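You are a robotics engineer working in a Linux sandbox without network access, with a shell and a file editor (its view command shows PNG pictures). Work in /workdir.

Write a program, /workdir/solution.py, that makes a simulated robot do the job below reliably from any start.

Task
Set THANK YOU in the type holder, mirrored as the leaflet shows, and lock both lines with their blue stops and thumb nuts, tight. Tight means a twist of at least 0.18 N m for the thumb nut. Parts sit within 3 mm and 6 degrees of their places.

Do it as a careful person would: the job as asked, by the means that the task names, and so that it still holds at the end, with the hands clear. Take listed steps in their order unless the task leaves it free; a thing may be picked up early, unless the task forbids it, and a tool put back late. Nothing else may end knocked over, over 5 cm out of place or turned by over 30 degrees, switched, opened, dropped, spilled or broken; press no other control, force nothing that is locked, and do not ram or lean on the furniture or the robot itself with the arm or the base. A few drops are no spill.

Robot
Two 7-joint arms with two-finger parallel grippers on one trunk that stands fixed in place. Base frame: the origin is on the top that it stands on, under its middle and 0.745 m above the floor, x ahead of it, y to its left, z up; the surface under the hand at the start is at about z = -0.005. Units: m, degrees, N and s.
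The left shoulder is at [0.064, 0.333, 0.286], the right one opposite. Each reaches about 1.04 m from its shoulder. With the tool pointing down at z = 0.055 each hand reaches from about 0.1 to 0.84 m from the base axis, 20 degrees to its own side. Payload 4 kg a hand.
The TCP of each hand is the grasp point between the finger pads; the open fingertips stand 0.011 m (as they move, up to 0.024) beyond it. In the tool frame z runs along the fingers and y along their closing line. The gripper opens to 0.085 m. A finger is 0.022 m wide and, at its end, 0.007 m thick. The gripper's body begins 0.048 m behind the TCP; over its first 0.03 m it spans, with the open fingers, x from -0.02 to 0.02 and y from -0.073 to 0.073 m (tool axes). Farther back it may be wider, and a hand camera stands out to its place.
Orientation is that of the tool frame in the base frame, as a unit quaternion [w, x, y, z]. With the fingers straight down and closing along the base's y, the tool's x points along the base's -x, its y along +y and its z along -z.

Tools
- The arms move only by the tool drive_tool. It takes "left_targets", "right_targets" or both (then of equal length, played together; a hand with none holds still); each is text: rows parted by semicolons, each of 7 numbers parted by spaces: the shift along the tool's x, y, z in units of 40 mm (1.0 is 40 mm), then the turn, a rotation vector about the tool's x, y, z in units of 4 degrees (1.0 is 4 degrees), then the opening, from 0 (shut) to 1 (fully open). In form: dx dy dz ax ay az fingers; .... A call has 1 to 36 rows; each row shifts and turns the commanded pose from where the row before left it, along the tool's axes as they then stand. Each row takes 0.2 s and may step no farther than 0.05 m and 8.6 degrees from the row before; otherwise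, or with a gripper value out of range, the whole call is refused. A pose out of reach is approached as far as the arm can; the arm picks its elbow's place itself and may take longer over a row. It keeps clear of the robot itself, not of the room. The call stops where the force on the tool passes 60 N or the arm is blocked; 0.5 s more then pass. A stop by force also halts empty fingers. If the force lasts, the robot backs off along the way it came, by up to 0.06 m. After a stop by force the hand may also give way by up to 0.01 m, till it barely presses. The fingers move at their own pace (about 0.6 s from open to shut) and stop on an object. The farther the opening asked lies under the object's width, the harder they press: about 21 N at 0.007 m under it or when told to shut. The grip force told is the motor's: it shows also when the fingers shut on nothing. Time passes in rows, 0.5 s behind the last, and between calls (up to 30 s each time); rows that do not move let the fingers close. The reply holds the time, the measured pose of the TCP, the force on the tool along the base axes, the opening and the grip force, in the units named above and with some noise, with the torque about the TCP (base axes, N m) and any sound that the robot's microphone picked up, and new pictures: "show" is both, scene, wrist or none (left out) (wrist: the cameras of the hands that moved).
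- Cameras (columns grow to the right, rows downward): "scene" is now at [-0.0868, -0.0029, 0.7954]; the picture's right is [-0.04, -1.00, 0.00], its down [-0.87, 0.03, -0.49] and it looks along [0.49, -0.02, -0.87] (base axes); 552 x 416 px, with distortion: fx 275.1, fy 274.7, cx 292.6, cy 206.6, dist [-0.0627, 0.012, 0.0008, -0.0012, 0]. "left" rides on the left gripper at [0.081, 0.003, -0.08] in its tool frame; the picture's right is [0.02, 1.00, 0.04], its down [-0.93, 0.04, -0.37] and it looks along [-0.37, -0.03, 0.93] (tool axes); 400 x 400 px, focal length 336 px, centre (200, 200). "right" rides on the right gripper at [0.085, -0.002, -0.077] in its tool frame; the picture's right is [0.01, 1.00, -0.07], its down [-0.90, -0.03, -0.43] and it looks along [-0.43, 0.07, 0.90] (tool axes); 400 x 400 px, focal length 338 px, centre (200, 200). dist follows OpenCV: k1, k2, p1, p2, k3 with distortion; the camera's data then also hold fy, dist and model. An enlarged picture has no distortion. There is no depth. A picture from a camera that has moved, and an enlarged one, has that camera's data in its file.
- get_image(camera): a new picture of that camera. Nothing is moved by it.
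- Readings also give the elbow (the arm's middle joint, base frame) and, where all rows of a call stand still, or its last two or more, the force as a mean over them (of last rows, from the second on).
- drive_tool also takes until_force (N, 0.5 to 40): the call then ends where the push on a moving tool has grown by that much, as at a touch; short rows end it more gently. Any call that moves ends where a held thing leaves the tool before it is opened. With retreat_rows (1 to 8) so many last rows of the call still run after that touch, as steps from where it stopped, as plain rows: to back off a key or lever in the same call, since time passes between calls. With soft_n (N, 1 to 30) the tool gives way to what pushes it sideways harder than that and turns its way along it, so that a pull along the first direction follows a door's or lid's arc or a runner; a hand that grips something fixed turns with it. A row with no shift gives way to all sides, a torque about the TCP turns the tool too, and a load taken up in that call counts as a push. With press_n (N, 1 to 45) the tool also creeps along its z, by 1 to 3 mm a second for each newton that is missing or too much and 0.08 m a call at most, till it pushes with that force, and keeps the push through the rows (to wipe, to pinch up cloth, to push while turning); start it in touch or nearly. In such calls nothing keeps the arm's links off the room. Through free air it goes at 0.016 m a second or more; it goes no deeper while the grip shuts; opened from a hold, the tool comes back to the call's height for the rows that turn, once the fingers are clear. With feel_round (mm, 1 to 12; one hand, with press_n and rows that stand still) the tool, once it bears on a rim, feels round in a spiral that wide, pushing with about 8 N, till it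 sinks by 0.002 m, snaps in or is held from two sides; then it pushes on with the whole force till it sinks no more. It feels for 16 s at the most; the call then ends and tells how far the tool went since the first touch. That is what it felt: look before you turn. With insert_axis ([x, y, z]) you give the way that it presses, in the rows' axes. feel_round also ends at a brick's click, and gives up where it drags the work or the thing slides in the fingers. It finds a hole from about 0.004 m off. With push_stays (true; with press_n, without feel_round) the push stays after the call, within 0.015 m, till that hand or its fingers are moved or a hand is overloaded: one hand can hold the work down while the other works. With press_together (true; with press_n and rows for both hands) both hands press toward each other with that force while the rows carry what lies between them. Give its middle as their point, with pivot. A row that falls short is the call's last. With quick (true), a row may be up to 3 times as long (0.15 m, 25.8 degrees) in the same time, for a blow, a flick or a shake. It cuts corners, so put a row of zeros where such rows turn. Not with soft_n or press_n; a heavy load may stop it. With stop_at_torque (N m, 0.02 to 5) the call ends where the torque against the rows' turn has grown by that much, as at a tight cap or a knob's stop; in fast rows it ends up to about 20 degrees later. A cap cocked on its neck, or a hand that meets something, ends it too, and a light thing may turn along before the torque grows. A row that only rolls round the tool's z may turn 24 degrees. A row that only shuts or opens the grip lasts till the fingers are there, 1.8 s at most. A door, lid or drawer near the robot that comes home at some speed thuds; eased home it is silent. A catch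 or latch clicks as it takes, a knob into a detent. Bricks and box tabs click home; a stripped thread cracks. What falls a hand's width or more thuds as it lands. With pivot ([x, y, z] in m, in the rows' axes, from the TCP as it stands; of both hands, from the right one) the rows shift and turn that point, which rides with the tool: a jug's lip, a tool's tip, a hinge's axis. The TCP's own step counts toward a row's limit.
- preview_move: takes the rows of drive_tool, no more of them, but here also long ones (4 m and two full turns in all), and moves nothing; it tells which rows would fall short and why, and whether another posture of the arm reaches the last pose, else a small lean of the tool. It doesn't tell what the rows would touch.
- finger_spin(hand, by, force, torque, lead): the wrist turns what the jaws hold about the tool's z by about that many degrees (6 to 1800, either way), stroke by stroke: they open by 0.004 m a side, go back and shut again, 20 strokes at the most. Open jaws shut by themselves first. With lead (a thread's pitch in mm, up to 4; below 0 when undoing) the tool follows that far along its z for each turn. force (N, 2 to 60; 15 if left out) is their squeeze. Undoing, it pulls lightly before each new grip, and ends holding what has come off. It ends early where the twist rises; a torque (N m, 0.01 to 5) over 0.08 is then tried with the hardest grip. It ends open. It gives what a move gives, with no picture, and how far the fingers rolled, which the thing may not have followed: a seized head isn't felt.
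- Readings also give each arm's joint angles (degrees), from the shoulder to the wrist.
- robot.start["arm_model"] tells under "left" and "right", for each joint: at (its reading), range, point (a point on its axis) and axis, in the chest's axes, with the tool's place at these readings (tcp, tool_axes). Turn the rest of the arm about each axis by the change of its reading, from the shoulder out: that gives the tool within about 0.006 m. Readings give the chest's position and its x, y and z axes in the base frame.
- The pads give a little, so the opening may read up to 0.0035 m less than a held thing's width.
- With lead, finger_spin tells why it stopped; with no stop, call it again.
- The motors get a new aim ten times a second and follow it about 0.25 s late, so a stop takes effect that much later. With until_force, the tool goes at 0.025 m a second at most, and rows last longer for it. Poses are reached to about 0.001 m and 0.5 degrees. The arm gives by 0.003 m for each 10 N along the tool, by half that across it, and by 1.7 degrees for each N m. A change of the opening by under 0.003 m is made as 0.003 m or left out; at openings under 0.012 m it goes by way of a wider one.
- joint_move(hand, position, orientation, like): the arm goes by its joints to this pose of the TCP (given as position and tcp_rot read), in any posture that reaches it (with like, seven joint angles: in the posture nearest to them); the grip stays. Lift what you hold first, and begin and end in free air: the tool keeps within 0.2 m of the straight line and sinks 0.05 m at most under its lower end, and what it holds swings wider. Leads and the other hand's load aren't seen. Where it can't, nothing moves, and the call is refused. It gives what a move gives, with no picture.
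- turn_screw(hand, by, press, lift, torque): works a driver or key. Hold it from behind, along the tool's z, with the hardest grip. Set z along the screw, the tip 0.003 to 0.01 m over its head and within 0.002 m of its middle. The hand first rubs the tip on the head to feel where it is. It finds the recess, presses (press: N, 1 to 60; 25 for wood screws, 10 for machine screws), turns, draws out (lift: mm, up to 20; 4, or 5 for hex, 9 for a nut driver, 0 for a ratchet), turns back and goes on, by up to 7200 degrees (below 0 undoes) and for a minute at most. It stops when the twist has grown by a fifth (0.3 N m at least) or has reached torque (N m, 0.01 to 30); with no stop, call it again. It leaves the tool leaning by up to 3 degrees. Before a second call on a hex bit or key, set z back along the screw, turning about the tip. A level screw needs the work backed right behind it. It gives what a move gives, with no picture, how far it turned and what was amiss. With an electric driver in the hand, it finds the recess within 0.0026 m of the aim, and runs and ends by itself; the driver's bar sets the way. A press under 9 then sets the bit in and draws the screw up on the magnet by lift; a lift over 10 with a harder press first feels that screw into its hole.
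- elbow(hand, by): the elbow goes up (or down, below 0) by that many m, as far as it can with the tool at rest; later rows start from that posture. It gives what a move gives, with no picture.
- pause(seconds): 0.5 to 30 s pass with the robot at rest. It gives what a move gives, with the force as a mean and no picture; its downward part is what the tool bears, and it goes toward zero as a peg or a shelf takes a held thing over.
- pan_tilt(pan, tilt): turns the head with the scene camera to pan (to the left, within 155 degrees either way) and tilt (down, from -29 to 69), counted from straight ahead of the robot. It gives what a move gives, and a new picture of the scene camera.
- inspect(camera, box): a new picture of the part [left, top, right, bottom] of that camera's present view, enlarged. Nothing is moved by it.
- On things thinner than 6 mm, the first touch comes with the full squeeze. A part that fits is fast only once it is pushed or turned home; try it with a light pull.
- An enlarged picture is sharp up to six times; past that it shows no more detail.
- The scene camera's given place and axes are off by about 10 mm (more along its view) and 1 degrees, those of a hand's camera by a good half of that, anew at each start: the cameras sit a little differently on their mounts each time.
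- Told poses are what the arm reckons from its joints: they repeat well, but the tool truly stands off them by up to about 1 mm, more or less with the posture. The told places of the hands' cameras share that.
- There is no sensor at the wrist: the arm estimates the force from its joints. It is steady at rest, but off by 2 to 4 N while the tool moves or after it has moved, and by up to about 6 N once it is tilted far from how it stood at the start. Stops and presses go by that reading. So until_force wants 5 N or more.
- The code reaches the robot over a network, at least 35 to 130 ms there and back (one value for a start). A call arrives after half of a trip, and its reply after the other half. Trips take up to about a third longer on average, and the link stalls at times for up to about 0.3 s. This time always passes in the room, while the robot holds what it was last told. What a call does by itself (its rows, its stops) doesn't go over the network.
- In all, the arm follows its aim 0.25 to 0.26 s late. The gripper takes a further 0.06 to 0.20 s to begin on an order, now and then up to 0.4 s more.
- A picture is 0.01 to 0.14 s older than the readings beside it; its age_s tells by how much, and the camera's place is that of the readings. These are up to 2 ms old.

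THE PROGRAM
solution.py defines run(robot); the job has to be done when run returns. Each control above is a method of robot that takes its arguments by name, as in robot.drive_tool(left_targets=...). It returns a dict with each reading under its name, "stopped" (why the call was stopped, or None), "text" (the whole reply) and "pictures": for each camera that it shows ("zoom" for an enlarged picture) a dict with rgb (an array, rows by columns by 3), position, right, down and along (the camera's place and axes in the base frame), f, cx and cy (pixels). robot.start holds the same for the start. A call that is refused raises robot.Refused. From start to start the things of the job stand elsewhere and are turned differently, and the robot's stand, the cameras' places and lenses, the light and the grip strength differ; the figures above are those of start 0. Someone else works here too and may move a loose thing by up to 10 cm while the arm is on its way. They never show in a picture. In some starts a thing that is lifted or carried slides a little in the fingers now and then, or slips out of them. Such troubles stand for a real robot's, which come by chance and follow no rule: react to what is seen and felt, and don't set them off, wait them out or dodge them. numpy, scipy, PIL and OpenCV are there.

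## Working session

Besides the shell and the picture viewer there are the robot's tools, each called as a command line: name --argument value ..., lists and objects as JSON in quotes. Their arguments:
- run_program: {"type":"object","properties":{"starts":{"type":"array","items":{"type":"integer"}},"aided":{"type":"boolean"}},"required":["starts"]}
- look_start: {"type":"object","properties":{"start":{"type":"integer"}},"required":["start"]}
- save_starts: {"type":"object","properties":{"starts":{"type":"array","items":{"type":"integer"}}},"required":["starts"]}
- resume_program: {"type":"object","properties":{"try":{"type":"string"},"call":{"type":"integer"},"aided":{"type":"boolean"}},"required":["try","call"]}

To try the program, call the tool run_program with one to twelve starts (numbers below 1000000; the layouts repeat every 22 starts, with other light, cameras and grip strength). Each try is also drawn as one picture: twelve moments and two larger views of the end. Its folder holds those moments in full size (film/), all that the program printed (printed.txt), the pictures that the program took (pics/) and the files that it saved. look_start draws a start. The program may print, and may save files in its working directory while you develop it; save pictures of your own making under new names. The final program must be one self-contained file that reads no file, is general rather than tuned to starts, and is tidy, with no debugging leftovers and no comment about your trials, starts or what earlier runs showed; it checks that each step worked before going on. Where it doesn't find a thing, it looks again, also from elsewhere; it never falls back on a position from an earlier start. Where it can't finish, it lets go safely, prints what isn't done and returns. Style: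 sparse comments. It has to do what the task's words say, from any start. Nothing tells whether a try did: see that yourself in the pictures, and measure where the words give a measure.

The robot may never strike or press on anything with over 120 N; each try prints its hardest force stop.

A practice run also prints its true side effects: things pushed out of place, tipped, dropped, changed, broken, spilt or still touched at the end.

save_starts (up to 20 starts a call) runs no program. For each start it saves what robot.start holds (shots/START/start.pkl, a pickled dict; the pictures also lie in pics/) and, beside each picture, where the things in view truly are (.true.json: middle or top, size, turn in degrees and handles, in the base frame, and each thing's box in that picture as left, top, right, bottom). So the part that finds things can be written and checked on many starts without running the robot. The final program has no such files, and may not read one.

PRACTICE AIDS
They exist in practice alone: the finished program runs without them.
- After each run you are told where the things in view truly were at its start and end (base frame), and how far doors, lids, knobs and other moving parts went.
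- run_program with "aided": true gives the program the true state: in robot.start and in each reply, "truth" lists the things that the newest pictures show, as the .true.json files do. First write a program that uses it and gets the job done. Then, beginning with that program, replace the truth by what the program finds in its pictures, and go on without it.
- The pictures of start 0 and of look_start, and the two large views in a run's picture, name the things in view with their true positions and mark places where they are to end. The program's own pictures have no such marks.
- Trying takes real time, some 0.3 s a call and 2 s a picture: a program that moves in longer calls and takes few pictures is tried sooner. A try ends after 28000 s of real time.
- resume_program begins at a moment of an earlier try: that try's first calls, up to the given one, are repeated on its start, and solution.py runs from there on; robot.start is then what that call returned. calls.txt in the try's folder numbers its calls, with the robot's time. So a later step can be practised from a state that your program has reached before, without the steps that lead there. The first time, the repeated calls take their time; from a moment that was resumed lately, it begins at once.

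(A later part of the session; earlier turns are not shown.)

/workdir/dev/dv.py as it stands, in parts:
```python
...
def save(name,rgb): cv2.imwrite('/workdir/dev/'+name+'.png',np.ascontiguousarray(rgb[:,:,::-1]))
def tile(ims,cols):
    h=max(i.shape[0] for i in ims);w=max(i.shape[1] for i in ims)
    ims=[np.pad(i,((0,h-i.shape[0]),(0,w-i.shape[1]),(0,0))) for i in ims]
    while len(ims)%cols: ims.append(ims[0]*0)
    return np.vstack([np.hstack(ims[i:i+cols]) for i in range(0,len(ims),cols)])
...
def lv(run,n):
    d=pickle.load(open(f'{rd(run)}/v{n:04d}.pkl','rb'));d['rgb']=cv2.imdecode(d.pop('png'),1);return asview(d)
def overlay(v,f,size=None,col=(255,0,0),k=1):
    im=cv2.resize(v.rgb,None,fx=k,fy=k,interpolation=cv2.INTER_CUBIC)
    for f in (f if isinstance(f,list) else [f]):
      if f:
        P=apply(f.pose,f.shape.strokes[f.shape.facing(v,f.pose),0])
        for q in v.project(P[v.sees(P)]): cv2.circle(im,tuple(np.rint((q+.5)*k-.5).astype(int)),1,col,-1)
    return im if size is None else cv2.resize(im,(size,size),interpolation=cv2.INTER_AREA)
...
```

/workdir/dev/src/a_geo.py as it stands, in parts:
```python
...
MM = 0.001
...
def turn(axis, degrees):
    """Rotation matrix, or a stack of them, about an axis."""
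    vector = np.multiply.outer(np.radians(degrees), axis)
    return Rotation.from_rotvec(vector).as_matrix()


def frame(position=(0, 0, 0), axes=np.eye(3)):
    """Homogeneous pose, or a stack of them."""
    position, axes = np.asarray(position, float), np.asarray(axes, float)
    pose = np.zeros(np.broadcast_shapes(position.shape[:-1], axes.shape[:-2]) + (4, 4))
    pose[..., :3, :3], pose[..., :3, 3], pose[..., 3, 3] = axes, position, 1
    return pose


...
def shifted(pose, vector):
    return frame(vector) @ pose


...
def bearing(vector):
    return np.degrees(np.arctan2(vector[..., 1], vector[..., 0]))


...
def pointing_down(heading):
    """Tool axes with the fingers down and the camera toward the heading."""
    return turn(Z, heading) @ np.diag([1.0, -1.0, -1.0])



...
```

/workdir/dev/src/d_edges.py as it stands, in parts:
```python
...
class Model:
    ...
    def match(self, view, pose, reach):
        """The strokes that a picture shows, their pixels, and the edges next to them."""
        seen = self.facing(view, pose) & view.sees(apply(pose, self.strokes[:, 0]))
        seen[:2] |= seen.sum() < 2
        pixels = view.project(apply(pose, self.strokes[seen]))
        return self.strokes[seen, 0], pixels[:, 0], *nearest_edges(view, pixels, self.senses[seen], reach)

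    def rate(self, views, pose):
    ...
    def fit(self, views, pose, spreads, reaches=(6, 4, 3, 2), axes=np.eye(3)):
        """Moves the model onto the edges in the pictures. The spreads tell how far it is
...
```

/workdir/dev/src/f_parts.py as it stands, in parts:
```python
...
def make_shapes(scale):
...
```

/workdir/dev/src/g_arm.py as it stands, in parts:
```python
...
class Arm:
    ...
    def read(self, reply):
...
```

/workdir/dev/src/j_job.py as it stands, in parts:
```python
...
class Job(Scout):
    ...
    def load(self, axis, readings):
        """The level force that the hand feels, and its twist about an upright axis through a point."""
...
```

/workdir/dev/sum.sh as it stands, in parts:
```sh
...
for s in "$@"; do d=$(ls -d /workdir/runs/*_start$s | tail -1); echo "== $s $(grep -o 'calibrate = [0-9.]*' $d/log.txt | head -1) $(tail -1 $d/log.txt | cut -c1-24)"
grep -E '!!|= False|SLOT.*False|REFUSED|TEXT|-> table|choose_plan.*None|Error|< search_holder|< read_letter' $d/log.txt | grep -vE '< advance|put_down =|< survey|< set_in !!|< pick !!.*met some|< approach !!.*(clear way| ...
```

```bash
cd /workdir && for s in 3 8 13; do echo == $s; awk '/advance\(the stop of line 1/{p=1} p' runs/021_start$s/log.txt | grep -E 'advance\(|check_hold|lower|SLOT.*(stop|nut)|STOPPED|!!|pick =' | grep -v 'push on the' | sed -E 's/  */ /g; s/ [0-9]*s\]/]/; s/pose//g; s/\([0-9.]*s\)//' | cut -c1-150 | head -${N:-34}; done
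```

```text
== 3
[ 301] advance(the stop of line 1)
[ 310] < pick = None at [ 408.5 -272.9 71.4]h-28.2l0.2 F[-0.8 -0.1 0.2] open20.1 
[ 314] check_hold() = view314 grip [11.1 0.7 27.6]h-0.1l0.6 
[ 316] STOPPED drive_tool stopped in row 19 (right hand): the force on the tool changed by as much as was asked; the commanded  now lies on the row's 
[ 316] lower([ 395.9 -365.5 43.3]h-38.2l0.6, 0, True) = True at [ 395.9 -365.8 43. ]h-38.4l0.5 F[-0.1 1. 0.6] open20.1 
[ 319] SLOT the stop of line 1 view319 True [ 0.36 -0. ] dz0.0 a0.5 s0.95
[ 319] advance(the stop of line 2)
[ 327] < pick = None at [ 252.6 -524.5 71.2]h-78.1l0.3 F[ 1.2 0.8 -1. ] open20.1 
[ 331] check_hold() = view331 grip [11.1 0.3 25.8]h-0.0l0.2 
[ 333] STOPPED drive_tool stopped in row 5 (right hand): the force on the tool changed by as much as was asked; the commanded  now lies on the row's l
[ 333] lower([ 378.2 -409.1 41.5]h-38.2l0.2, 0, True) = False at [ 378.8 -409.5 64.3]h-37.9l0.1 F[1.1 0.4 1. ] open20.1 
[ 336] check_hold() = view336 grip [11.1 0.4 25.8]h-0.1l0.2 
[ 338] STOPPED drive_tool stopped in row 7 (right hand): the force on the tool changed by as much as was asked; the commanded  now lies on the row's l
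[ 338] lower([ 377.5 -408.7 41.5]h-38.2l0.2, 0, True) = False at [ 377.6 -408.7 60. ]h-38.1l0.2 F[0.2 0.4 0.7] open20.1 
[ 341] check_hold() = view341 grip [11.3 0.4 25.7]h-0.1l0.4 
[ 343] STOPPED drive_tool stopped in row 6 (right hand): the force on the tool changed by as much as was asked; the commanded  now lies on the row's l
[ 343] lower([ 379.7 -410.3 41.4]h-38.3l0.4, 0, True) = False at [ 379.3 -409.7 64.5]h-38.5l0.2 F[0.2 0.1 0.9] open20.1 
[ 346] check_hold() = view346 grip [11.1 0.5 25.8]h-0.2l0.2 
[ 348] STOPPED drive_tool stopped in row 6 (right hand): the force on the tool changed by as much as was asked; the commanded  now lies on the row's l
[ 348] lower([ 378.2 -407.8 41.5]h-38.3l0.2, 0, True) = False at [ 378.3 -407.7 60.1]h-38.6l0.0 F[0.4 0.7 1.7] open20.1 
[ 351] check_hold() = view351 grip [11.2 0.4 25.8]h-0.2l0.3 
[ 353] STOPPED drive_tool stopped in row 8 (right hand): the force on the tool changed by as much as was asked; the commanded  now lies on the row's l
[ 353] lower([ 377.3 -409.7 41.5]h-38.4l0.3, 0, True) = False at [ 377.4 -408.9 59.9]h-38.6l0.0 F[-0.2 -0.7 1.2] open20.1 
[ 354] < set_in !! Setback the stop of line 2 does not go in
[ 354] < advance !! Setback the stop of line 2 does not go in
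[ 359] check_hold() = view359 grip [12. 0.3 27.9]h-0.3l1.2 
[ 361] lower([ 385.6 -598.2 33.2]h39.7l1.2, 0, True) = True at [ 385.3 -598.3 31.7]h39.5l1.1 F[0.8 1.1 0.7] open20.1 
[ 363] advance(the stop of line 2)
[ 371] < pick = None at [ 383.8 -599.3 70.6]h40.0l0.1 F[ 2.1 0.6 -0.6] open20.1 
[ 374] check_hold() = view374 grip [ 9.4 -0.2 25.7]h-0.1l0.2 
[ 376] STOPPED drive_tool stopped in row 5 (right hand): the force on the tool changed by as much as was asked; the commanded  now lies on the row's l
[ 376] lower([ 376.9 -408.6 41.4]h-38.2l0.2, 0, True) = False at [ 377.3 -408.9 63.8]h-38.2l0.2 F[-0.2 1.1 2.2] open20.1 
[ 379] check_hold() = view379 grip [10.5 0.1 26.3]h-0.2l0.0 
[ 381] lower([ 376.5 -408.2 42. ]h-38.3l0.0, 0, True) = True at [ 376.6 -408.1 42.1]h-38.6l0.2 F[0.9 1.1 1.8] open20.1 
== 8
[ 254] advance(the stop of line 1)
[ 262] < pick = None at [497.4 5.8 66.9]h13.4l0.1 F[ 2.2 -1.2 0.6] open21.6 
[ 266] check_hold() = view266 grip [11.3 -0. 26.2]h-179.9l1.4 
[ 268] STOPPED drive_tool stopped in row 19 (left hand): the force on the tool changed by as much as was asked; the commanded  now lies on the row's l
[ 268] lower([401.4 215.5 39.1]h-138.4l1.4, 0, True) = True at [401.3 215.5 39.5]h-138.7l1.3 F[0.3 0.2 3.2] open21.6 
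[ 271] SLOT the stop of line 1 view271 True [0.03 0.23] dz0.0 a0.4 s0.98
[ 271] advance(the stop of line 2)
[ 279] < pick = None at [416. -63.9 67.7]h-35.7l0.3 F[0.9 1.4 0.7] open21.6 
[ 282] check_hold() = view282 grip [11.2 -0.2 27. ]h-179.9l1.8 
[ 284] STOPPED drive_tool stopped in row 19 (left hand): the force on the tool changed by as much as was asked; the commanded  now lies on the row's l
[ 284] lower([445.1 188.4 40. ]h-138.3l1.8, 0, True) = True at [444.6 188.3 40.5]h-138.5l2.1 F[-0.2 1.4 3.8] open21.6 
[ 287] SLOT the stop of line 2 view287 True [-0.64 0.28] dz0.0 a0.2 s0.95
[ 291] SLOT the stop of line 1 view291 True [0.51 0.11] dz0.0 a0.4 s0.92
[ 291] SLOT the stop of line 2 view291 True [-0.51 0.3 ] dz0.0 a0.6 s1.00
[ 291] advance(the nut of line 1)
[ 299] < pick = None at [508.9 126.8 59.9]h-93.0l0.3 F[3.5 0.7 0.6] open24.8 
[ 302] check_hold() = view302 grip [ 0.4 -0.3 21.9]h-135.0l0.2 
[ 304] STOPPED drive_tool stopped in row 6 (left hand): the force on the tool changed by as much as was asked; the commanded  now lies on the row's li
[ 304] lower([384.7 200.8 39.4]h41.7l0.2, 0.0042, True) = False at [385. 201.1 50.8]h41.8l0.1 F[2.5 0.5 0.3] open24.8 
[ 307] check_hold() = view307 grip [ 0.2 -0.3 22. ]h-135.0l0.0 
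[ 309] STOPPED drive_tool stopped in row 7 (left hand): the force on the tool changed by as much as was asked; the commanded  now lies on the row's li
[ 309] lower([383.8 200.4 39.4]h41.7l0.0, 0.0042, True) = False at [383.5 200.1 51.7]h41.9l0.1 F[1.2 0.2 2.6] open24.8 
[ 312] check_hold() = view312 grip [ 0.2 -0.2 22.1]h-135.0l0.1 
[ 314] STOPPED drive_tool stopped in row 12 (left hand): the force on the tool changed by as much as was asked; the commanded  now lies on the row's l
[ 314] lower([385.9 202.1 39.6]h41.7l0.1, 0.0042, True) = True at [385.9 201.9 45.7]h41.4l0.3 F[ 0.6 -0.7 0.4] open24.8 
[ 317] SLOT the nut of line 1 view317 True [-0.12 0.02] dz-0.0 a0.0 s0.75
[ 616] advance(the nut of line 2)
[ 623] < pick !! Setback the nut is not between the fingers
[ 623] < advance !! Setback the nut is not between the fingers
[ 625] advance(the nut of line 2)
[ 629] < approach !! Setback the nut is not as it was
[ 629] < advance !! Setback the nut is not as it was
[ 630] advance(the nut of line 2)
[ 643] < pick = None at [285.2 135.5 59. ]h-99.0l0.4 F[ 0.8 1.3 -2.2] open25.2 
== 13
[ 259] advance(the stop of line 1)
[ 267] < pick = None at [ 213.8 -515.5 68.6]h-21.5l10.0 F[ 1.1 -0.1 -0.4] open21.1 
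[ 270] check_hold() = view270 grip [16.3 -0.3 29.6]h-0.2l9.8 
[ 272] lower([ 342.9 -345.9 42.3]h-48.6l9.8, 0, True) = True at [ 342.4 -345.2 41.4]h-48.4l10.0 F[-1. 1.2 1.1] open21.1 
[ 275] SLOT the stop of line 1 view275 True [0.05 0.15] dz0.0 a0.4 s0.98
[ 275] advance(the stop of line 2)
[ 284] < pick = None at [ 371.4 -165. 58.3]h151.4l10.4 F[ 0.2 -0.5 -1. ] open45.6 
[ 286] check_hold() = view286 grip [ 0.1 -0.4 17.9]h90.0l10.5 
[ 288] lower([288.8 -47.8 19.6]h50.0l10.5, 0, True) = True at [289. -47.6 18.7]h49.8l10.4 F[ 1.2 -0.2 -0.3] open45.6 
[ 290] advance(the stop of line 2)
[ 298] < pick = None at [301.1 -54.9 66.2]h-40.0l0.4 F[ 2. -0.3 -0.7] open20.7 
[ 301] check_hold() = view301 grip [13.8 -0.1 26.1]h-0.1l0.3 
[ 303] STOPPED drive_tool stopped in row 13 (right hand): the force on the tool changed by as much as was asked; the commanded  now lies on the row's 
[ 303] lower([ 314.6 -385.3 38.8]h-48.5l0.3, 0, True) = False at [ 315. -385.2 50.5]h-48.3l0.4 F[ 1.1 -0.6 1. ] open20.7 
[ 306] check_hold() = view306 grip [13.5 0. 26.3]h-0.1l0.4 
[ 308] STOPPED drive_tool stopped in row 19 (right hand): the force on the tool changed by as much as was asked; the commanded  now lies on the row's 
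[ 308] lower([ 314.3 -385.1 38.9]h-48.6l0.4, 0, True) = True at [ 314.3 -385.2 38.3]h-48.7l0.6 F[ 0.4 0.1 -0.5] open20.7 
[ 311] SLOT the stop of line 2 view311 True [-0.39 0.06] dz-0.0 a0.1 s1.00
[ 315] SLOT the stop of line 1 view315 True [0.12 0.09] dz0.0 a0.7 s0.96
[ 315] SLOT the stop of line 2 view315 True [-0.53 0.15] dz0.0 a0.1 s0.99
[ 315] advance(the nut of line 1)
[ 324] < pick = None at [ 302.2 -485.3 59.9]h-117.1l0.4 F[ 1.1 -0.2 -1.4] open23.5 
[ 327] check_hold() = view327 grip [-1.3 -1.5 21.4]h-135.0l0.2 
[ 329] STOPPED drive_tool stopped in row 8 (right hand): the force on the tool changed by as much as was asked; the commanded  now lies on the row's l
[ 329] lower([ 326.1 -326.7 38.5]h-48.4l0.2, 0.0042, True) = True at [ 326. -326.9 45.6]h-48.5l0.2 F[ 1.8 -1.5 0.8] open23.5 
[ 332] SLOT the nut of line 1 view332 True [-0.79 0.1 ] dz0.0 a0.0 s0.78
[ 688] advance(the nut of line 2)
[ 696] < pick = None at [ 163. -408.3 61.9]h-48.2l29.8 F[ 0.9 -0.2 -0.9] open23.5 
[ 699] check_hold() = view699 grip [-0.1 -5.2 24.2]h-90.0l29.9 
[ 701] STOPPED drive_tool stopped in row 7 (right hand): the force on the tool changed by as much as was asked; the commanded  now lies on the row's l
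[ 701] lower([ 302.6 -371.4 41.1]h-48.6l29.9, 0.0042, True) = False at [ 302.6 -371.2 52.5]h-48.3l29.8 F[ 1.5 -1.2 -0.5] open23.5 
[ 704] check_hold() = view704 grip [-0. -5.3 24.2]h-90.0l30.1 
[ 706] STOPPED drive_tool stopped in row 7 (right hand): the force on the tool changed by as much as was asked; the commanded  now lies on the row's l
[ 706] lower([ 301.9 -370.4 41.2]h-48.6l30.1, 0.0042, True) = False at [ 301.9 -370.6 52.4]h-48.8l30.2 F[ 0.6 -1.6 -1.1] open23.5 
```

```bash
cd /workdir && cat > dev/a.py <<'E'
exec(open('/workdir/dev/dv.py').read())
import re
ims=[]
for run,ns in (('runs/021_start8',(302,312)),('runs/021_start13',(327,699))):
    log=open(run+'/log.txt').read();sc=float(re.search(r'calibrate = ([\d.]+)',log)[1]);sh=make_shapes(sc)['nut']
    for m in re.finditer(r'check_hold\(\) = view(\d+) grip pose\[(.*?)\]h(\S+?)l([\d.]+)',log):
        n=int(m[1]);p=np.array(m[2].split(),float)*MM
        if n<ns[0]: continue
        v=lv(run,n);l=float(m[4])
        ax=turn(Z,bearing(v.tool[:3,0])-float(m[3]));pose=frame(v.tool[:3,3]-ax@p,ax);A=v.tool[:3,:3]
        f0=sh.rate([v],pose)
        fs=[sh.fit([v],shifted(pose,dx*MM*A[:,0]),[2,1,.1,.1,.3,.1],axes=frame(axes=pointing_down(bearing(A[:,0])))[:3,:3]) for dx in (-3,-2,-1,0,1,2,3)]
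        f=max(fs,key=merit_of)
        print(run[-2:],n,f'{f0.share:.2f} {f0.merit:.0f} ->',np.round((f.place-pose[:3,3])@A*1e3,2),f'{f.share:.2f} {f.merit:.0f}')
        if n in ns: ims.append(overlay(v,f0,k=2)[100:500,200:600])
save('a',tile(ims,4))
E
python3 dev/a.py; awk '/^\[ 64[3-9]|^\[ 6[5-7][0-9]/' runs/021_start8/log.txt | grep -E 'lower|SLOT' | cut -c1-150;  awk '/^\[ 7[0-5][0-9]/' runs/021_start13/log.txt | grep -E 'lower|SLOT' | cut -c1-150
```

```text
t8 302 0.81 58 -> [ 0.06  0.04 -0.01] 0.84 62
t8 307 0.81 59 -> [0.07 0.02 0.03] 0.81 58
t8 312 0.81 59 -> [0.16 0.01 0.03] 0.80 57
t8 647 0.72 53 -> [-0.32 -0.05 -0.02] 0.88 70
13 327 0.84 66 -> [-0.02 -0.04  0.02] 0.84 65
13 699 0.87 54 -> [-0.7   0.1   0.96] 0.87 55
13 704 0.84 52 -> [ 0.88  0.12 -0.99] 0.84 53
13 709 0.87 56 -> [-0.21 -0.06  0.22] 0.84 54
13 770 0.86 65 -> [ 0.22 -0.06 -0.02] 0.91 71
[ 649   1198s]     lower(pose[429.  174.5  38.5]h41.7l1.0, 0.0042, True) = True at pose[429.6 174.8  44.8]h41.7l0.9 F[1.9 2.  0.8] open25.2 
[ 652   1201s]     SLOT the nut of line 2 view652 True [ 0.19 -0.23] dz-0.0 a0.0 s0.73
[ 701   1262s]     lower(pose[ 302.6 -371.4   41.1]h-48.6l29.9, 0.0042, True) = False at pose[ 302.6 -371.2   52.5]h-48.3l29.8 F[ 1.5 -1.2 -0.5] open2
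[ 706   1268s]     lower(pose[ 301.9 -370.4   41.2]h-48.6l30.1, 0.0042, True) = False at pose[ 301.9 -370.6   52.4]h-48.8l30.2 F[ 0.6 -1.6 -1.1] open2
[ 711   1275s]     lower(pose[ 303.8 -372.5   40.9]h-48.6l30.6, 0.0042, True) = True at pose[ 303.7 -373.1   47.6]h-48.7l30.3 F[ 0.8 -0.9 -0.2] open23
[ 714   1278s]     SLOT the nut of line 2 view714 False [-2.03 -0.16] dz0.0 a0.1 s0.67
```

View /workdir/dev/a.png

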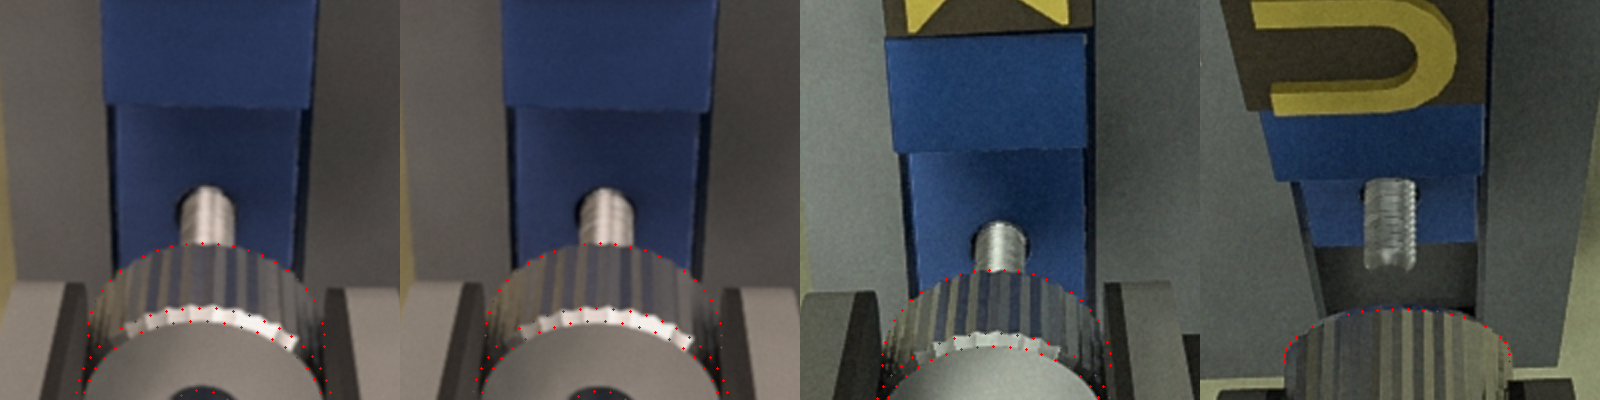

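```bash
cd /workdir && grep -hE 'SLOT.*line 2' runs/021_start3/log.txt | sed -E 's/  */ /g; s/ [0-9]*s\]/]/' | cut -c1-100; grep -hE 'SLOT the nut' runs/021_start8/log.txt runs/021_start3/log.txt runs/020*/log.txt | sed -E 's/  */ /g; s/ [0-9]*s\]/]/' | cut -c1-100; tail -32 runs/021_start3/log.txt | grep -v 'travel\|use(' | sed -E 's/  */ /g; s/ [0-9]*s\]/]/' | cut -c1-170
```

```text
[ 107] SLOT the long spacing block of line 2 view107 True [-0.58 -0.1 ] dz0.0 a0.9 s0.91
[ 255] SLOT the Y of line 2 view255 True [-0.69 0.19] dz0.0 a0.4 s0.87
[ 275] SLOT the O of line 2 view275 True [-0.84 0.29] dz0.0 a0.7 s0.89
[ 295] SLOT the U of line 2 view295 True [-1.01 0.23] dz0.0 a1.1 s0.58
[ 297] SLOT the long spacing block of line 2 view297 True [0.17 0.25] dz0.0 a0.2 s1.00
[ 297] SLOT the Y of line 2 view297 True [-0.23 0.04] dz0.0 a0.5 s0.95
[ 297] SLOT the O of line 2 view297 True [-0.84 0.07] dz0.0 a0.4 s0.92
[ 297] SLOT the U of line 2 view297 False [-2.02 0.1 ] dz0.0 a0.3 s0.86
[ 299] SLOT the U of line 2 view299 False [-2.19 0.25] dz0.0 a0.2 s0.89
[ 301] SLOT the U of line 2 view301 True [-1.82 -0.04] dz0.0 a0.3 s0.93
[ 384] SLOT the stop of line 2 view384 True [-0.25 -0.1 ] dz0.0 a0.4 s0.84
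[ 386] SLOT the long spacing block of line 2 view386 True [0.18 0.2 ] dz0.0 a0.2 s1.00
[ 386] SLOT the Y of line 2 view386 True [-0.19 0.05] dz0.0 a0.5 s0.95
[ 386] SLOT the O of line 2 view386 True [-0.82 0.08] dz0.0 a0.4 s0.93
[ 386] SLOT the U of line 2 view386 False [-1.96 0.11] dz0.0 a0.3 s0.90
[ 388] SLOT the stop of line 2 view388 True [-0.35 0.05] dz0.0 a0.7 s1.00
[ 390] SLOT the U of line 2 view390 False [-2.09 0.25] dz0.0 a0.2 s0.87
[ 392] SLOT the U of line 2 view392 False [-2.09 -0.07] dz0.0 a0.1 s0.95
[ 432] SLOT the U of line 2 view432 True [-0.9 0.28] dz0.0 a1.1 s0.72
[ 449] SLOT the stop of line 2 view449 True [ 0.81 -0.18] dz0.0 a0.6 s0.87
[ 451] SLOT the long spacing block of line 2 view451 True [0.2 0.13] dz0.0 a0.3 s1.00
[ 451] SLOT the Y of line 2 view451 True [-0.19 0.03] dz0.0 a0.6 s0.94
[ 451] SLOT the O of line 2 view451 True [-0.5 0.04] dz0.0 a0.3 s0.89
[ 451] SLOT the U of line 2 view451 True [-0.51 0.07] dz0.0 a0.2 s0.84
[ 453] SLOT the stop of line 2 view453 True [ 0.75 -0.07] dz0.0 a0.8 s0.98
[ 317] SLOT the nut of line 1 view317 True [-0.12 0.02] dz-0.0 a0.0 s0.75
[ 652] SLOT the nut of line 2 view652 True [ 0.19 -0.23] dz-0.0 a0.0 s0.73
[1534] SLOT the nut of line 1 view1534 True [ 0.26 -0.04] dz0.0 a0.1 s0.79
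[1534] SLOT the nut of line 2 view1534 True [0.45 0.04] dz0.0 a0.0 s0.77
[ 633] SLOT the nut of line 1 view633 True [-1.06 0.04] dz0.0 a0.0 s0.70
[ 479] SLOT the nut of line 1 view479 False [-1.96 0.09] dz12.8 a0.0 s0.78
[ 378] SLOT the nut of line 1 view378 False [-1.91 0.2 ] dz3.8 a8.1 s0.78
[ 399] SLOT the nut of line 1 view399 False [-1.9 0.23] dz4.2 a7.8 s0.75
[ 420] SLOT the nut of line 1 view420 True [-1.86 0.21] dz4.0 a8.0 s0.77
[ 544] SLOT the nut of line 2 view544 False [-0.48 -0.2 ] dz9.4 a0.0 s0.77
[ 560] SLOT the nut of line 2 view560 True [-0.97 -0.04] dz5.9 a5.3 s0.81
[1061] SLOT the nut of line 1 view1061 False [-2.76 0.69] dz9.1 a12.6 s0.87
[1061] SLOT the nut of line 2 view1061 False [-0.25 -0.36] dz10.0 a0.0 s0.82
[1063] SLOT the nut of line 1 view1063 False [-0.96 0.48] dz6.1 a0.0 s0.78
[1063] SLOT the nut of line 2 view1063 False [-0.45 -0.2 ] dz6.1 a0.0 s0.87
[1065] SLOT the nut of line 1 view1065 False [-2.8 0.85] dz8.1 a11.2 s0.90
[1065] SLOT the nut of line 2 view1065 False [-0.27 -0.34] dz9.9 a0.0 s0.82
[ 324] SLOT the nut of line 1 view324 False [-1.76 0.18] dz6.1 a5.3 s0.83
[ 340] SLOT the nut of line 1 view340 False [-1.32 0.17] dz10.7 a0.0 s0.78
[ 361] SLOT the nut of line 1 view361 False [-1.29 0.16] dz10.8 a0.0 s0.77
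[ 382] SLOT the nut of line 1 view382 False [-1.86 0.12] dz6.3 a5.3 s0.82
[ 398] SLOT the nut of line 1 view398 False [-1.22 0.16] dz10.9 a0.0 s0.79
[ 419] SLOT the nut of line 1 view419 False [-1.93 0.18] dz6.0 a5.7 s0.83
[1741] identify([view1741], [ 0.3903 -0.3912 0.0214]) = <stop [ 400.1 -370.8 22.1] yaw141.9 tilt0 s0.81 m59> (1.7s)
[1741] identify([view1741], [ 0.4064 -0.3708 0.0214]) = <K [ 410.6 -378.4 23.5] yaw-39.2 tilt0 s0.81 m78> (1.7s)
[1741] look([ 0.3487 -0.3584 0.0214], [0.22, 0.26])
[1742] < look = True 
[1743] identify([view1743], [ 0.3224 -0.3708 0.0214]) = None 
[1743] identify([view1743], [ 0.3384 -0.3504 0.0214]) = None 
[1743] identify([view1743], [ 0.3545 -0.33 0.0214]) = None 
[1743] identify([view1743], [ 0.3326 -0.3789 0.0214]) = <stop [ 347.7 -383.7 23.4] yaw-37.7 tilt6 s0.80 m87> (1.0s)
[1743] identify([view1743], [ 0.3487 -0.3584 0.0214]) = None 
[1743] identify([view1743], [ 0.3647 -0.338 0.0214]) = <nut [ 375.3 -330.6 25.4] yaw54.0 tilt102 s0.74 m26> (1.0s)
[1743] < search_holder = [<nut [ 375.3 -330.6 25.4] yaw54.0 tilt102 s0.74 m26>] (13.5s)
[1743] < find = <nut [ 375.3 -330.6 25.4] yaw54.0 tilt102 s0.74 m26> (13.5s)
[1743] choose_plan(the nut of line 2) !! Unfinished no hand can get to the place of the nut of line 2
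[1743] < advance !! Unfinished no hand can get to the place of the nut of line 2
[1743] stand_clear()
[1745] recover()
[1745] put_down()
[1746] TEXT right hand out of reach, approached as far as the arm can: row 10 (row 10: joint 1 at its end (1 is at the shoulder); short by 0.005 m and 1.0 degrees)
[1746] < put_down !! Setback the right arm fell short
[1748] put_down()
[1749] TEXT right hand out of reach, approached as far as the arm can: row 1 (row 1: joint 1 at its end (1 is at the shoulder); short by 0.021 m and 2.0 degrees)
[1749] < put_down !! Setback the right arm fell short
[1751] put_down()
[1752] TEXT right hand out of reach, approached as far as the arm can: row 2 (row 2: joint 1 at its end (1 is at the shoulder); short by 0.022 m and 2.0 degrees)
[1752] < put_down !! Setback the right arm fell short
[1753] TEXT right hand out of reach, approached as far as the arm can: row 10 (row 10: joint 1 at its end (1 is at the shoulder); short by 0.01 m and 0.0 degrees)
[1753] cpu 238.698501273
```

```bash
cd /workdir && awk -F'[][ ]+' '$2>=453' runs/021_start3/log.txt | grep -vE 'travel|use\(|stroke|identify.*None|STOPPED.*changed by|look|check_hold|reach_in|approach|pick\(\)|set_in\(\)|< advance' | sed -E 's/  */ /g; s/ [0-9]*s\]/]/; s/\([0-9.]*s\)//; s/pose//g; s/identify\([^=]*/id /' | cut -c1-130 | head -64; python3 - <<'E'
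import pickle
s=pickle.load(open('/workdir/shots/3/start.pkl','rb'));print(s['arm_model']['right']['range'],s['arm_model']['left']['range'])
E
```

```text
[ 453] SLOT the stop of line 1 view453 True [ 0.66 -0. ] dz0.0 a1.1 s0.97
[ 453] SLOT the stop of line 2 view453 True [ 0.75 -0.07] dz0.0 a0.8 s0.98
[ 453] < audit = True 
[ 453] advance(the nut of line 1)
[ 453] find(nut, None) = <nut [ 403.5 -531. 2.1] yaw24.0 tilt0 s0.86 m75> 
[ 453] choose_plan(the nut of line 1) = <plan right c28 grip[ 0.1 0.1 21.1] lean0 -> the nut of line 1> 
[ 457] id = <nut [ 402.1 -532.1 2.1] yaw24.0 tilt0 s0.84 m151> 
[ 461] < pick = None at [ 402.2 -532.9 63. ]h-111.1l0.1 F[-0.2 -0.7 -0.5] open22.1 
[ 467] lower([ 379.1 -352.4 40.9]h-38.1l0.1, 0.0042, True) = False at [ 379.6 -352.7 48.4]h-38.4l0.3 F[-0.2 0.6 0.2] open22.1 
[ 472] lower([ 378.1 -351.7 41. ]h-38.1l0.1, 0.0042, True) = False at [ 377.7 -351.9 52. ]h-38.1l0.1 F[-0.4 1.2 1.2] open22.1 
[ 477] lower([ 380.1 -353.4 40.9]h-38.1l0.2, 0.0042, True) = False at [ 379.2 -352.9 48.5]h-38.1l0.2 F[-1.3 2.4 2.2] open22.1 
[ 482] lower([ 379.6 -351.6 41.1]h-38.1l0.4, 0.0042, True) = False at [ 379.4 -352.6 49. ]h-38.2l0.7 F[1.1 0.7 1. ] open22.1 
[ 487] lower([ 378. -353.1 41.4]h-38.2l0.5, 0.0042, True) = False at [ 379.3 -352.7 48.9]h-38.2l0.8 F[1.8 3.5 0.9] open22.1 
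[ 488] < set_in !! Setback the nut of line 1 does not go in
[ 490] recover()
[ 490] put_down()
[ 495] lower([ 346.4 -596. 26.8]h-80.0l1.3, 0, True) = True at [ 346.1 -596.4 27.3]h-79.6l1.6 F[-0.6 0.3 0.7] open22.1 
[ 497] < put_down = False 
[ 497] < recover = False 
[ 497] advance(the nut of line 1)
[ 497] find(nut, [ 0.3466 -0.5961 0.0021]) = <nut [ 346.6 -596.1 2.1] yaw55.0 tilt0 s0.86 m75> 
[ 497] choose_plan(the nut of line 1) = <plan right c28 grip[ 0.1 0. 21.1] lean0 -> the nut of line 1> 
[ 501] id = <nut [ 346.2 -596.9 2.1] yaw55.0 tilt0 s0.89 m146> 
[ 505] < pick = None at [ 346.1 -597.9 63.3]h-125.0l0.4 F[ 0.6 0.5 -0.8] open22.8 
[ 506] STOPPED drive_tool stopped in row 5 (right hand): the held thing left the tool; the commanded  is now the measured one
[ 506] < set_in !! Setback stopped in row 5 (right hand): the held thing left the tool; the commanded  is now the measured one
[ 508] recover() = None 
[ 508] advance(the nut of line 1)
[ 508] find(nut, [ 0.3723 -0.5357 0. ]) = <nut [ 269.7 -229.9 2.1] yaw30.0 tilt0 s0.88 m80> 
[ 508] choose_plan(the nut of line 1) = <plan right c40 grip[ 1. 0. 22.7] lean10 -> the nut of line 1> 
[ 513] id = <nut [ 272.7 -227.3 2.1] yaw30.0 tilt0 s0.90 m155> 
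[ 517] < pick = None at [ 273.5 -227.1 64.4]h30.3l10.0 F[ 0.2 -0.1 -2.4] open22.8 
[ 523] lower([ 379.1 -352.4 42.3]h-38.1l9.8, 0.0042, True) = False at [ 379.5 -353.3 49.9]h-38.1l9.8 F[0.9 0.8 1.1] open22.8 
[ 528] lower([ 377.6 -351.5 42.5]h-38.1l9.7, 0.0042, True) = False at [ 377.6 -351.5 53.5]h-38.2l9.8 F[0.5 0.1 0.6] open22.8 
[ 533] lower([ 380. -353.3 42.5]h-38.2l9.8, 0.0042, True) = False at [ 379.8 -353.4 50.5]h-38.1l10.2 F[0.8 1. 1.3] open22.8 
[ 538] lower([ 379.1 -351.3 42.8]h-38.2l9.8, 0.0042, True) = False at [ 379.5 -351.3 54. ]h-38.3l9.9 F[ 0.7 -0.2 0.2] open22.4 
[ 543] lower([ 378.5 -353.3 42.7]h-38.2l10.0, 0.0042, True) = False at [ 379.4 -353.1 50.4]h-38.2l9.9 F[0.9 1. 0.3] open22.4 
[ 544] < set_in !! Setback the nut of line 1 does not go in
[ 546] recover()
[ 546] put_down()
[ 547] STOPPED drive_tool stopped in row 11 (right hand): the held thing left the tool; the commanded  is now the measured one
[ 547] < put_down !! Setback stopped in row 11 (right hand): the held thing left the tool; the commanded  is now the measured one
[ 549] advance(the nut of line 1)
[ 549] find(nut, [ 0.3686 -0.5399 0. ])
[ 549] survey(., arr(133, 133), 0.36)
[ 556] id = <nut [ 404.6 -503.4 2.1] yaw36.0 tilt0 s0.85 m74> 
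[ 556] < survey = [<nut [ 404.6 -503.4 2.1] yaw36.0 tilt0 s0.85 m74>] 
[ 556] < find = <nut [ 404.6 -503.4 2.1] yaw36.0 tilt0 s0.85 m74> 
[ 556] choose_plan(the nut of line 1) = <plan right c28 grip[ 0.1 0.1 21.1] lean0 -> the nut of line 1> 
[ 560] id = <nut [ 405.1 -504.2 2.1] yaw36.0 tilt0 s0.83 m124> 
[ 564] < pick = None at [ 404.8 -503.9 63. ]h-99.2l0.2 F[ 0.2 -0.2 -1.4] open22.4 
[ 570] lower([ 378.8 -352.4 40.8]h-38.1l0.1, 0.0042, True) = False at [ 379.1 -352.4 48.2]h-38.3l0.3 F[-0.1 0.4 0.3] open22.4 
[ 575] lower([ 377.7 -351.2 40.7]h-38.1l0.3, 0.0042, True) = False at [ 377.4 -351.4 52. ]h-38.3l0.3 F[-0.1 0.9 0.9] open22.4 
[ 580] lower([ 379.8 -352.9 40.5]h-38.1l0.4, 0.0042, True) = False at [ 379.1 -352.6 48.4]h-38.2l0.3 F[1.2 0.9 0.9] open22.4 
[ 585] lower([ 379.2 -351.3 40.8]h-38.1l0.5, 0.0042, True) = False at [ 379.1 -352.4 49. ]h-38.2l0.5 F[ 0.6 -1.2 1.2] open22.4 
[ 590] lower([ 377.9 -352.7 41.1]h-38.1l0.5, 0.0042, True) = False at [ 378.8 -352.6 49.2]h-38.2l0.8 F[1.5 0.7 0.8] open22.4 
[ 591] < set_in !! Setback the nut of line 1 does not go in
[ 593] recover()
[ 593] put_down()
[ 598] lower([ 536.6 -485.6 23.2]h-60.0l0.6, 0, True) = True at [ 537. -485.7 23.9]h-60.1l0.6 F[-0.9 1.9 4.8] open22.4 
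[ 600] < put_down = False 
[ 600] < recover = False 
[ 600] advance(the nut of line 1)
[ 600] find(nut, [ 0.5366 -0.4861 0.0021]) = <nut [ 536.6 -486.1 2.1] yaw75.0 tilt0 s0.85 m74> 
[[-175.0, 175.0], [-126.0, 126.0], [-175.0, 175.0], [2.0, 145.0], [-175.0, 175.0], [-117.0, 117.0], [-175.0, 175.0]] [[-175.0, 175.0], [-126.0, 126.0], [-175.0, 175.0], [2.0, 145.0], [-175.0, 175.0], [-117.0, 117.0], [-175.0, 175.0]]
```

```bash
cd /workdir && awk -F'[][ ]+' '$2>=600' runs/021_start3/log.txt | grep -E '!!|SLOT|tighten|< find|TEXT|< recover' | grep -vE '< advance|does not go in' | sed -E 's/  */ /g; s/ [0-9]*s\]/]/; s/\([0-9.]*s\)//; s/pose//g; s/; the commanded.*//; s/out of reach, approached as far as the arm can//' | cut -c1-140 | head -50; awk -F'[][ ]+' '$2>=1600' runs/021_start3/log.txt | grep travel | sed -E 's/  */ /g; s/ [0-9]*s\]/]/; s/pose//g; s/= None//' | head -24
```

```text
[ 600] < recover = False 
[ 633] SLOT the nut of line 1 view633 True [-1.06 0.04] dz0.0 a0.0 s0.70
[ 633] tighten(the nut of line 1)
[ 783] < tighten = False 
[ 783] tighten(the nut of line 1)
[1323] < tighten = False 
[1323] tighten(the nut of line 1)
[1689] < tighten = True 
[1694] < find = <nut [ 358.8 -564.7 2.1] yaw42.0 tilt0 s0.90 m83> 
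[1732] TEXT right hand : row 17 (row 17: joint 1 at its end (1 is at the shoulder); short by 0.034 m and 1.0 degrees)
[1732] travel([255.6 54.4 63.8]h-25.0l0.2, arr(108, 4)) !! Setback the right arm fell short
[1732] < put_down !! Setback the right arm fell short
[1735] TEXT right hand : row 3 (row 3: joint 1 at its end (1 is at the shoulder); short by 0.02 m and 0.0 degrees)
[1735] travel([255.6 54.4 63.8]h-25.0l0.2, arr(108, 4)) !! Setback the right arm fell short
[1735] < put_down !! Setback the right arm fell short
[1738] TEXT right hand : row 1 (row 1: joint 1 at its end (1 is at the shoulder); short by 0.028 m and 1.0 degrees)
[1738] travel([255.6 54.4 63.8]h-25.0l0.2, arr(108, 4)) !! Setback the right arm fell short
[1738] < put_down !! Setback the right arm fell short
[1743] < find = <nut [ 375.3 -330.6 25.4] yaw54.0 tilt102 s0.74 m26> 
[1743] choose_plan(the nut of line 2) !! Unfinished no hand can get to the place of the nut of line 2
[1746] TEXT right hand : row 10 (row 10: joint 1 at its end (1 is at the shoulder); short by 0.005 m and 1.0 degrees)
[1746] travel([255.6 54.4 63.8]h-25.0l0.2, arr(108, 4)) !! Setback the right arm fell short
[1746] < put_down !! Setback the right arm fell short
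[1749] TEXT right hand : row 1 (row 1: joint 1 at its end (1 is at the shoulder); short by 0.021 m and 2.0 degrees)
[1749] travel([255.6 54.4 63.8]h-25.0l0.2, arr(108, 4)) !! Setback the right arm fell short
[1749] < put_down !! Setback the right arm fell short
[1752] TEXT right hand : row 2 (row 2: joint 1 at its end (1 is at the shoulder); short by 0.022 m and 2.0 degrees)
[1752] travel([255.6 54.4 63.8]h-25.0l0.2, arr(108, 4)) !! Setback the right arm fell short
[1752] < put_down !! Setback the right arm fell short
[1753] TEXT right hand : row 10 (row 10: joint 1 at its end (1 is at the shoulder); short by 0.01 m and 0.0 degrees)
[1753] travel([316.9 -23.4 400. ]h-36.9l0.0) !! Setback the right arm fell short
[1691] travel([ 426.5 -549. 317.5]h-79.3l14.0)  j[128 -29 152 72 8 96 -53] 
[1695] travel([ 384.8 -541.2 113.2]h-138.0l0.0)  j[ 124 -28 153 115 20 41 -121] 
[1704] travel([ 360.5 -396.3 91. ]h-38.2l0.0, arr(108, 4))  j[145 -23 157 130 18 29 -40] 
[1732] travel([255.6 54.4 63.8]h-25.0l0.2, arr(108, 4)) !! Setback the right arm fell short
[1735] travel([255.6 54.4 63.8]h-25.0l0.2, arr(108, 4)) !! Setback the right arm fell short
[1738] travel([255.6 54.4 63.8]h-25.0l0.2, arr(108, 4)) !! Setback the right arm fell short
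[1740] travel([ 369.2 -343.9 154.4]h-68.9l14.0)  j[ 157 -18 142 125 33 50 -106] 
[1742] travel([ 337.4 -319.9 154.5]h-65.0l14.0)  j[ 153 -16 132 130 34 50 -110] 
[1746] travel([255.6 54.4 63.8]h-25.0l0.2, arr(108, 4)) !! Setback the right arm fell short
[1749] travel([255.6 54.4 63.8]h-25.0l0.2, arr(108, 4)) !! Setback the right arm fell short
[1752] travel([255.6 54.4 63.8]h-25.0l0.2, arr(108, 4)) !! Setback the right arm fell short
[1753] travel([316.9 -23.4 400. ]h-36.9l0.0) !! Setback the right arm fell short
```

```bash
cd /workdir && python3 - <<'E'
import re,glob
for f in sorted(glob.glob('runs/02[01]*/log.txt')):
    o=[]
    for l in open(f):
        m=re.match(r'\[ *(\d+).*travel\(pose\[(.*?)\](\S+?)[,)].* j\[(.*?)\]',l)
        if m: o.append((int(m[1]),[round(float(x)) for x in m[2].split()],m[3],list(map(int,m[4].split()))))
    big=[k for k,x in enumerate(o) if abs(x[3][2])>50]
    print(f,len(o),len(big))
    if big:
        for x in o[max(big[0]-2,0):big[0]+3]: print('   ',x)
E
```

```text
runs/020_start10/log.txt 97 2
    (9, [-77, -706, 450], 'h-110.0l0.0', [-72, 16, 56, 67, -14, 104, 15])
    (10, [431, 365, 392], 'h3.1l14.0', [-22, -2, -14, 94, -2, 74, 5])
    (12, [276, 328, 491], 'h-25.8l14.0', [-16, -10, -25, 82, 10, 109, 21])
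runs/020_start12/log.txt 76 1
    (9, [-77, 706, 450], 'h110.0l0.0', [-73, 16, 56, 67, -14, 104, 14])
    (10, [369, -404, 389], 'h-11.3l14.0', [-56, -10, -29, 101, -12, 76, 16])
    (13, [371, -268, 498], 'h-61.1l28.0', [-21, -20, -21, 91, -7, 79, -59])
runs/020_start14/log.txt 59 0
runs/020_start3/log.txt 77 5
    (9, [-77, 706, 450], 'h110.0l0.0', [-72, 16, 57, 67, -14, 103, 14])
    (10, [367, -391, 401], 'h10.8l14.0', [-35, -10, -16, 99, -7, 77, 31])
    (12, [376, -343, 475], 'h15.7l42.0', [-36, -11, 6, 100, -41, 89, 64])
runs/021_start13/log.txt 67 2
    (9, [-77, 706, 450], 'h110.0l0.0', [-71, 16, 57, 67, -14, 104, 15])
    (10, [295, -346, 395], 'h-5.7l14.0', [-32, -22, -14, 108, -10, 81, 13])
    (12, [322, -314, 472], 'h16.8l42.0', [-21, -21, 16, 106, -36, 87, 59])
runs/021_start21/log.txt 41 1
    (9, [-77, -706, 450], 'h-110.0l0.0', [-72, 16, 57, 67, -14, 104, 14])
    (11, [341, 239, 382], 'h5.6l28.0', [0, -22, -18, 115, 2, 60, -24])
    (13, [279, 265, 445], 'h-17.5l14.0', [5, -7, -23, 89, 10, 104, -7])
runs/021_start3/log.txt 84 76
    (9, [-77, 706, 450], 'h110.0l0.0', [-72, 16, 57, 68, -14, 103, 14])
    (10, [367, -391, 401], 'h10.8l14.0', [-35, -10, -16, 99, -7, 77, 30])
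    (12, [376, -343, 475], 'h15.7l42.0', [-36, -11, 6, 100, -41, 89, 65])
runs/021_start8/log.txt 58 0
```

```bash
cd /workdir && for r in 020 021; do grep travel runs/${r}_start3/log.txt | sed -E 's/  */ /g; s/ [0-9]*s\]/]/; s/pose//g; s/= None//; s/travel//' | sed -n 2,12p; done; cat runs/021_start3/calls.txt | awk '{print $4}' | sort | uniq -c; cat dev/kin_test.py | head -30
```

```text
[ 10] ([ 367.2 -391.4 400.7]h10.8l14.0)  j[-35 -10 -16 99 -7 77 31] 
[ 12] ([ 376.5 -343.3 474.7]h15.7l42.0)  j[-36 -11 6 100 -41 89 64] 
[ 14] ([ 449.2 -392.7 480.3]h28.6l42.0)  j[-34 1 7 89 -42 88 74] 
[ 16] ([ 518.2 -439.9 484.9]h45.0l42.0)  j[-34 12 7 75 -43 90 85] 
[ 18] ([ 410. -380.8 161.9]h-72.9l14.0)  j[ 16 18 16 118 12 46 -83] 
[ 20] ([ 302.5 -303.6 228. ]h-3.3l28.0)  j[ 40 -6 -3 137 35 54 -71] 
[ 22] ([ 374.2 -429.6 165.9]h-15.9l0.0)  j[ 0 14 21 121 -7 46 10] 
[ 24] ([ 347.9 -332.2 197.3]h30.6l28.0)  j[ 34 0 6 138 43 41 -32] 
[ 26] ([ 358.5 -446.6 227. ]h5.3l28.0)  j[ 25 -14 53 138 -5 26 38] 
[ 29] ([ 361.9 -417.5 161.4]h50.6l14.0)  j[110 -14 137 129 -7 37 85] 
[ 31] ([ 417.6 -395.2 336.4]h61.5l0.0)  j[122 -9 128 95 8 80 66] 
[ 10] ([ 367.2 -391.4 400.7]h10.8l14.0)  j[-35 -10 -16 99 -7 77 30] 
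[ 12] ([ 376.5 -343.3 474.7]h15.7l42.0)  j[-36 -11 6 100 -41 89 65] 
[ 14] ([ 449.2 -392.7 480.3]h28.6l42.0)  j[-34 1 7 88 -42 88 74] 
[ 16] ([ 518.2 -440. 484.9]h45.0l42.0)  j[-34 12 7 75 -44 90 85] 
[ 18] ([ 410. -380.8 161.9]h-72.9l14.0)  j[ 17 18 16 118 13 46 -84] 
[ 20] ([ 302.5 -303.6 228. ]h-3.3l28.0)  j[ 40 -7 -2 137 35 54 -70] 
[ 22] ([ 374.2 -429.6 165.9]h-15.9l0.0)  j[ 0 14 22 120 -7 46 10] 
[ 24] ([ 347.9 -332.2 197.3]h30.6l28.0)  j[ 34 0 6 138 42 41 -32] 
[ 26] ([ 358.5 -446.6 227. ]h5.3l28.0)  j[ 25 -14 53 138 -5 26 38] 
[ 29] ([ 361.8 -417.5 161.4]h50.6l14.0)  j[107 -14 134 130 -6 37 82] 
[ 31] ([ 417.7 -395.5 336.2]h61.5l0.0)  j[123 -10 128 94 8 80 66] 
   1123 drive_tool
     39 elbow
     16 get_image
    159 inspect
      2 joint_move
    414 pause
exec(open('dev/src/a_geo.py').read())
import pickle
SHOULDER_Z, UPPER_ARM, FOREARM, HAND, SIDESTEP = 0.286, 0.4208, 0.3143, 0.3095, 0.0246
def ik(base,sign,tool):
    wrist=tool[...,:3,3]-HAND*tool[...,:3,2]
    d=wrist-[*base,SHOULDER_Z]
    out=np.sqrt(np.maximum(length(d[...,:2])**2-SIDESTEP**2,1e-6))
    az=bearing(d)-np.degrees(np.arctan2(sign*SIDESTEP,out))
    span=np.hypot(out,d[...,2])
    bend=np.arccos(np.clip((span**2-UPPER_ARM**2-FOREARM**2)/(2*UPPER_ARM*FOREARM),-1,1))
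    pitch=np.arctan2(out,d[...,2])-np.arctan2(FOREARM*np.sin(bend),UPPER_ARM+FOREARM*np.cos(bend))
    pitch,bend=np.degrees(pitch),np.degrees(bend)
    W=np.swapaxes(turn(Z,az)@turn(Y,pitch+bend),-1,-2)@tool[...,:3,:3]@turn(Z,180)
    twist=bearing(W[...,:,2]);flex=np.degrees(np.arccos(np.clip(W[...,2,2],-1,1)))
    roll=np.degrees(np.arctan2(W[...,2,1],-W[...,2,0]))
    return np.stack([-sign*az,pitch,0*az,bend,sign*twist,flex,sign*roll],-1)
def fk(m,q):
    T=np.eye(4)
    for p,a,d in zip(m['point'],m['axis'],np.array(q)-m['at']):
        T=T@frame(p)@frame(axes=turn(np.array(a),d))@frame(-np.array(p))
    return frame([0,0,.2859])@T@frame(m['tcp'],np.array(m['tool_axes']).T)
d=pickle.load(open('shots/0/start.pkl','rb'))
for side,s in(('left',1),('right',-1)):
    m=d['arm_model'][side]
    T=frame([0.4,0.1*s,0.05],turn(X,20)@pointing_down(40))
    q=ik(m['point'][0][:2],s,T);print(q.round(1),(fk(m,q)-T).round(4))
```

```bash
cd /workdir; awk '/held thing left/{p=1} p' runs/021_start21/log.txt | grep -vE 'travel|use\(|stroke|identify.*None|STOPPED.*changed by|look|check_hold|reach_in|pick\(\)|set_in\(\)|advance|approach\(|recover|< find|< search' | sed -E 's/  */ /g; s/ [0-9]*s\]/]/; s/\([0-9.]*s\)//; s/pose//g; s/identify\([^=]*/id /; s/ spacing block//g' | cut -c1-120 | head -36
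```

```text
[ 65] STOPPED drive_tool stopped in row 17 (left hand): the held thing left the tool; the commanded  is now the measured
[ 65] < set_in !! Setback stopped in row 17 (left hand): the held thing left the tool; the commanded  is now the measure
[ 67] find(short, [0.4559 0.2598 0. ])
[ 67] search_holder(., [0.4559 0.2598 0. ])
[ 69] id = <short [423. 268.3 24.3] yaw136.4 tilt7 s0.97 m43> 
[ 69] choose_plan(the short of line 1) = <plan left c21 grip[-0.2 0. 26. ] lean0 -> the short of line 1> 
[ 73] < approach !! Setback the short is not as it was
[ 74] find(short, [0.423 0.2683 0.0243])
[ 74] search_holder(., [0.423 0.2683 0.0243])
[ 77] id = <nut [447.7 242.9 26.2] yaw-42.2 tilt82 s0.84 m36> 
[ 77] id = <nut [400. 302. 18.9] yaw-43.5 tilt90 s0.70 m25> 
[ 77] id = <nut [447.7 242.9 26.2] yaw-42.2 tilt82 s0.85 m36> 
[ 77] id = <short [419. 266.4 24.2] yaw136.8 tilt6 s0.87 m34> 
[ 77] choose_plan(the short of line 1) = <plan left c20 grip[-0.2 0. 26. ] lean0 -> the short of line 1> 
[ 81] < approach !! Setback the short is not as it was
[ 82] find(short, [0.419 0.2664 0.0242])
[ 82] search_holder(., [0.419 0.2664 0.0242])
[ 84] id = <nut [442.8 237.6 26.2] yaw-42.1 tilt99 s0.82 m34> 
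[ 84] id = <short [419.8 267.3 25.7] yaw136.3 tilt81 s0.75 m29> 
[ 84] choose_plan(the short of line 1) = <plan left c53 grip[ 0. 16.4 19.6] lean40 -> table [ 0.267 -0.067 0.006]> 
[ 88] < approach !! Setback the short is not as it was
[ 89] find(short, [0.4198 0.2673 0.0257])
[ 89] search_holder(., [0.4198 0.2673 0.0257])
[ 91] id = <short [422.8 268.4 24.4] yaw136.5 tilt7 s0.97 m43> 
[ 91] choose_plan(the short of line 1) = <plan left c21 grip[-0.2 0. 26. ] lean0 -> the short of line 1> 
[ 95] < approach !! Setback the short is not as it was
[ 96] find(short, [0.4228 0.2684 0.0244])
[ 96] search_holder(., [0.4228 0.2684 0.0244])
[ 98] id = <nut [452.9 248.3 26.2] yaw-42.2 tilt98 s0.82 m34> 
[ 98] id = <short [419.2 266.8 23. ] yaw136.1 tilt0 s0.76 m32> 
[ 98] choose_plan(the short of line 1) = <plan left c19 grip[-0.2 0. 26. ] lean0 -> the short of line 1> 
[ 102] < approach !! Setback the short is not as it was
[ 103] find(short, [0.4192 0.2668 0.023 ])
[ 103] search_holder(., [0.4192 0.2668 0.023 ])
[ 106] id = <nut [457.6 253.2 26.2] yaw-42.2 tilt99 s0.84 m34> 
[ 106] id = <nut [383.7 284.9 18.9] yaw-43.7 tilt90 s0.69 m25> 
```

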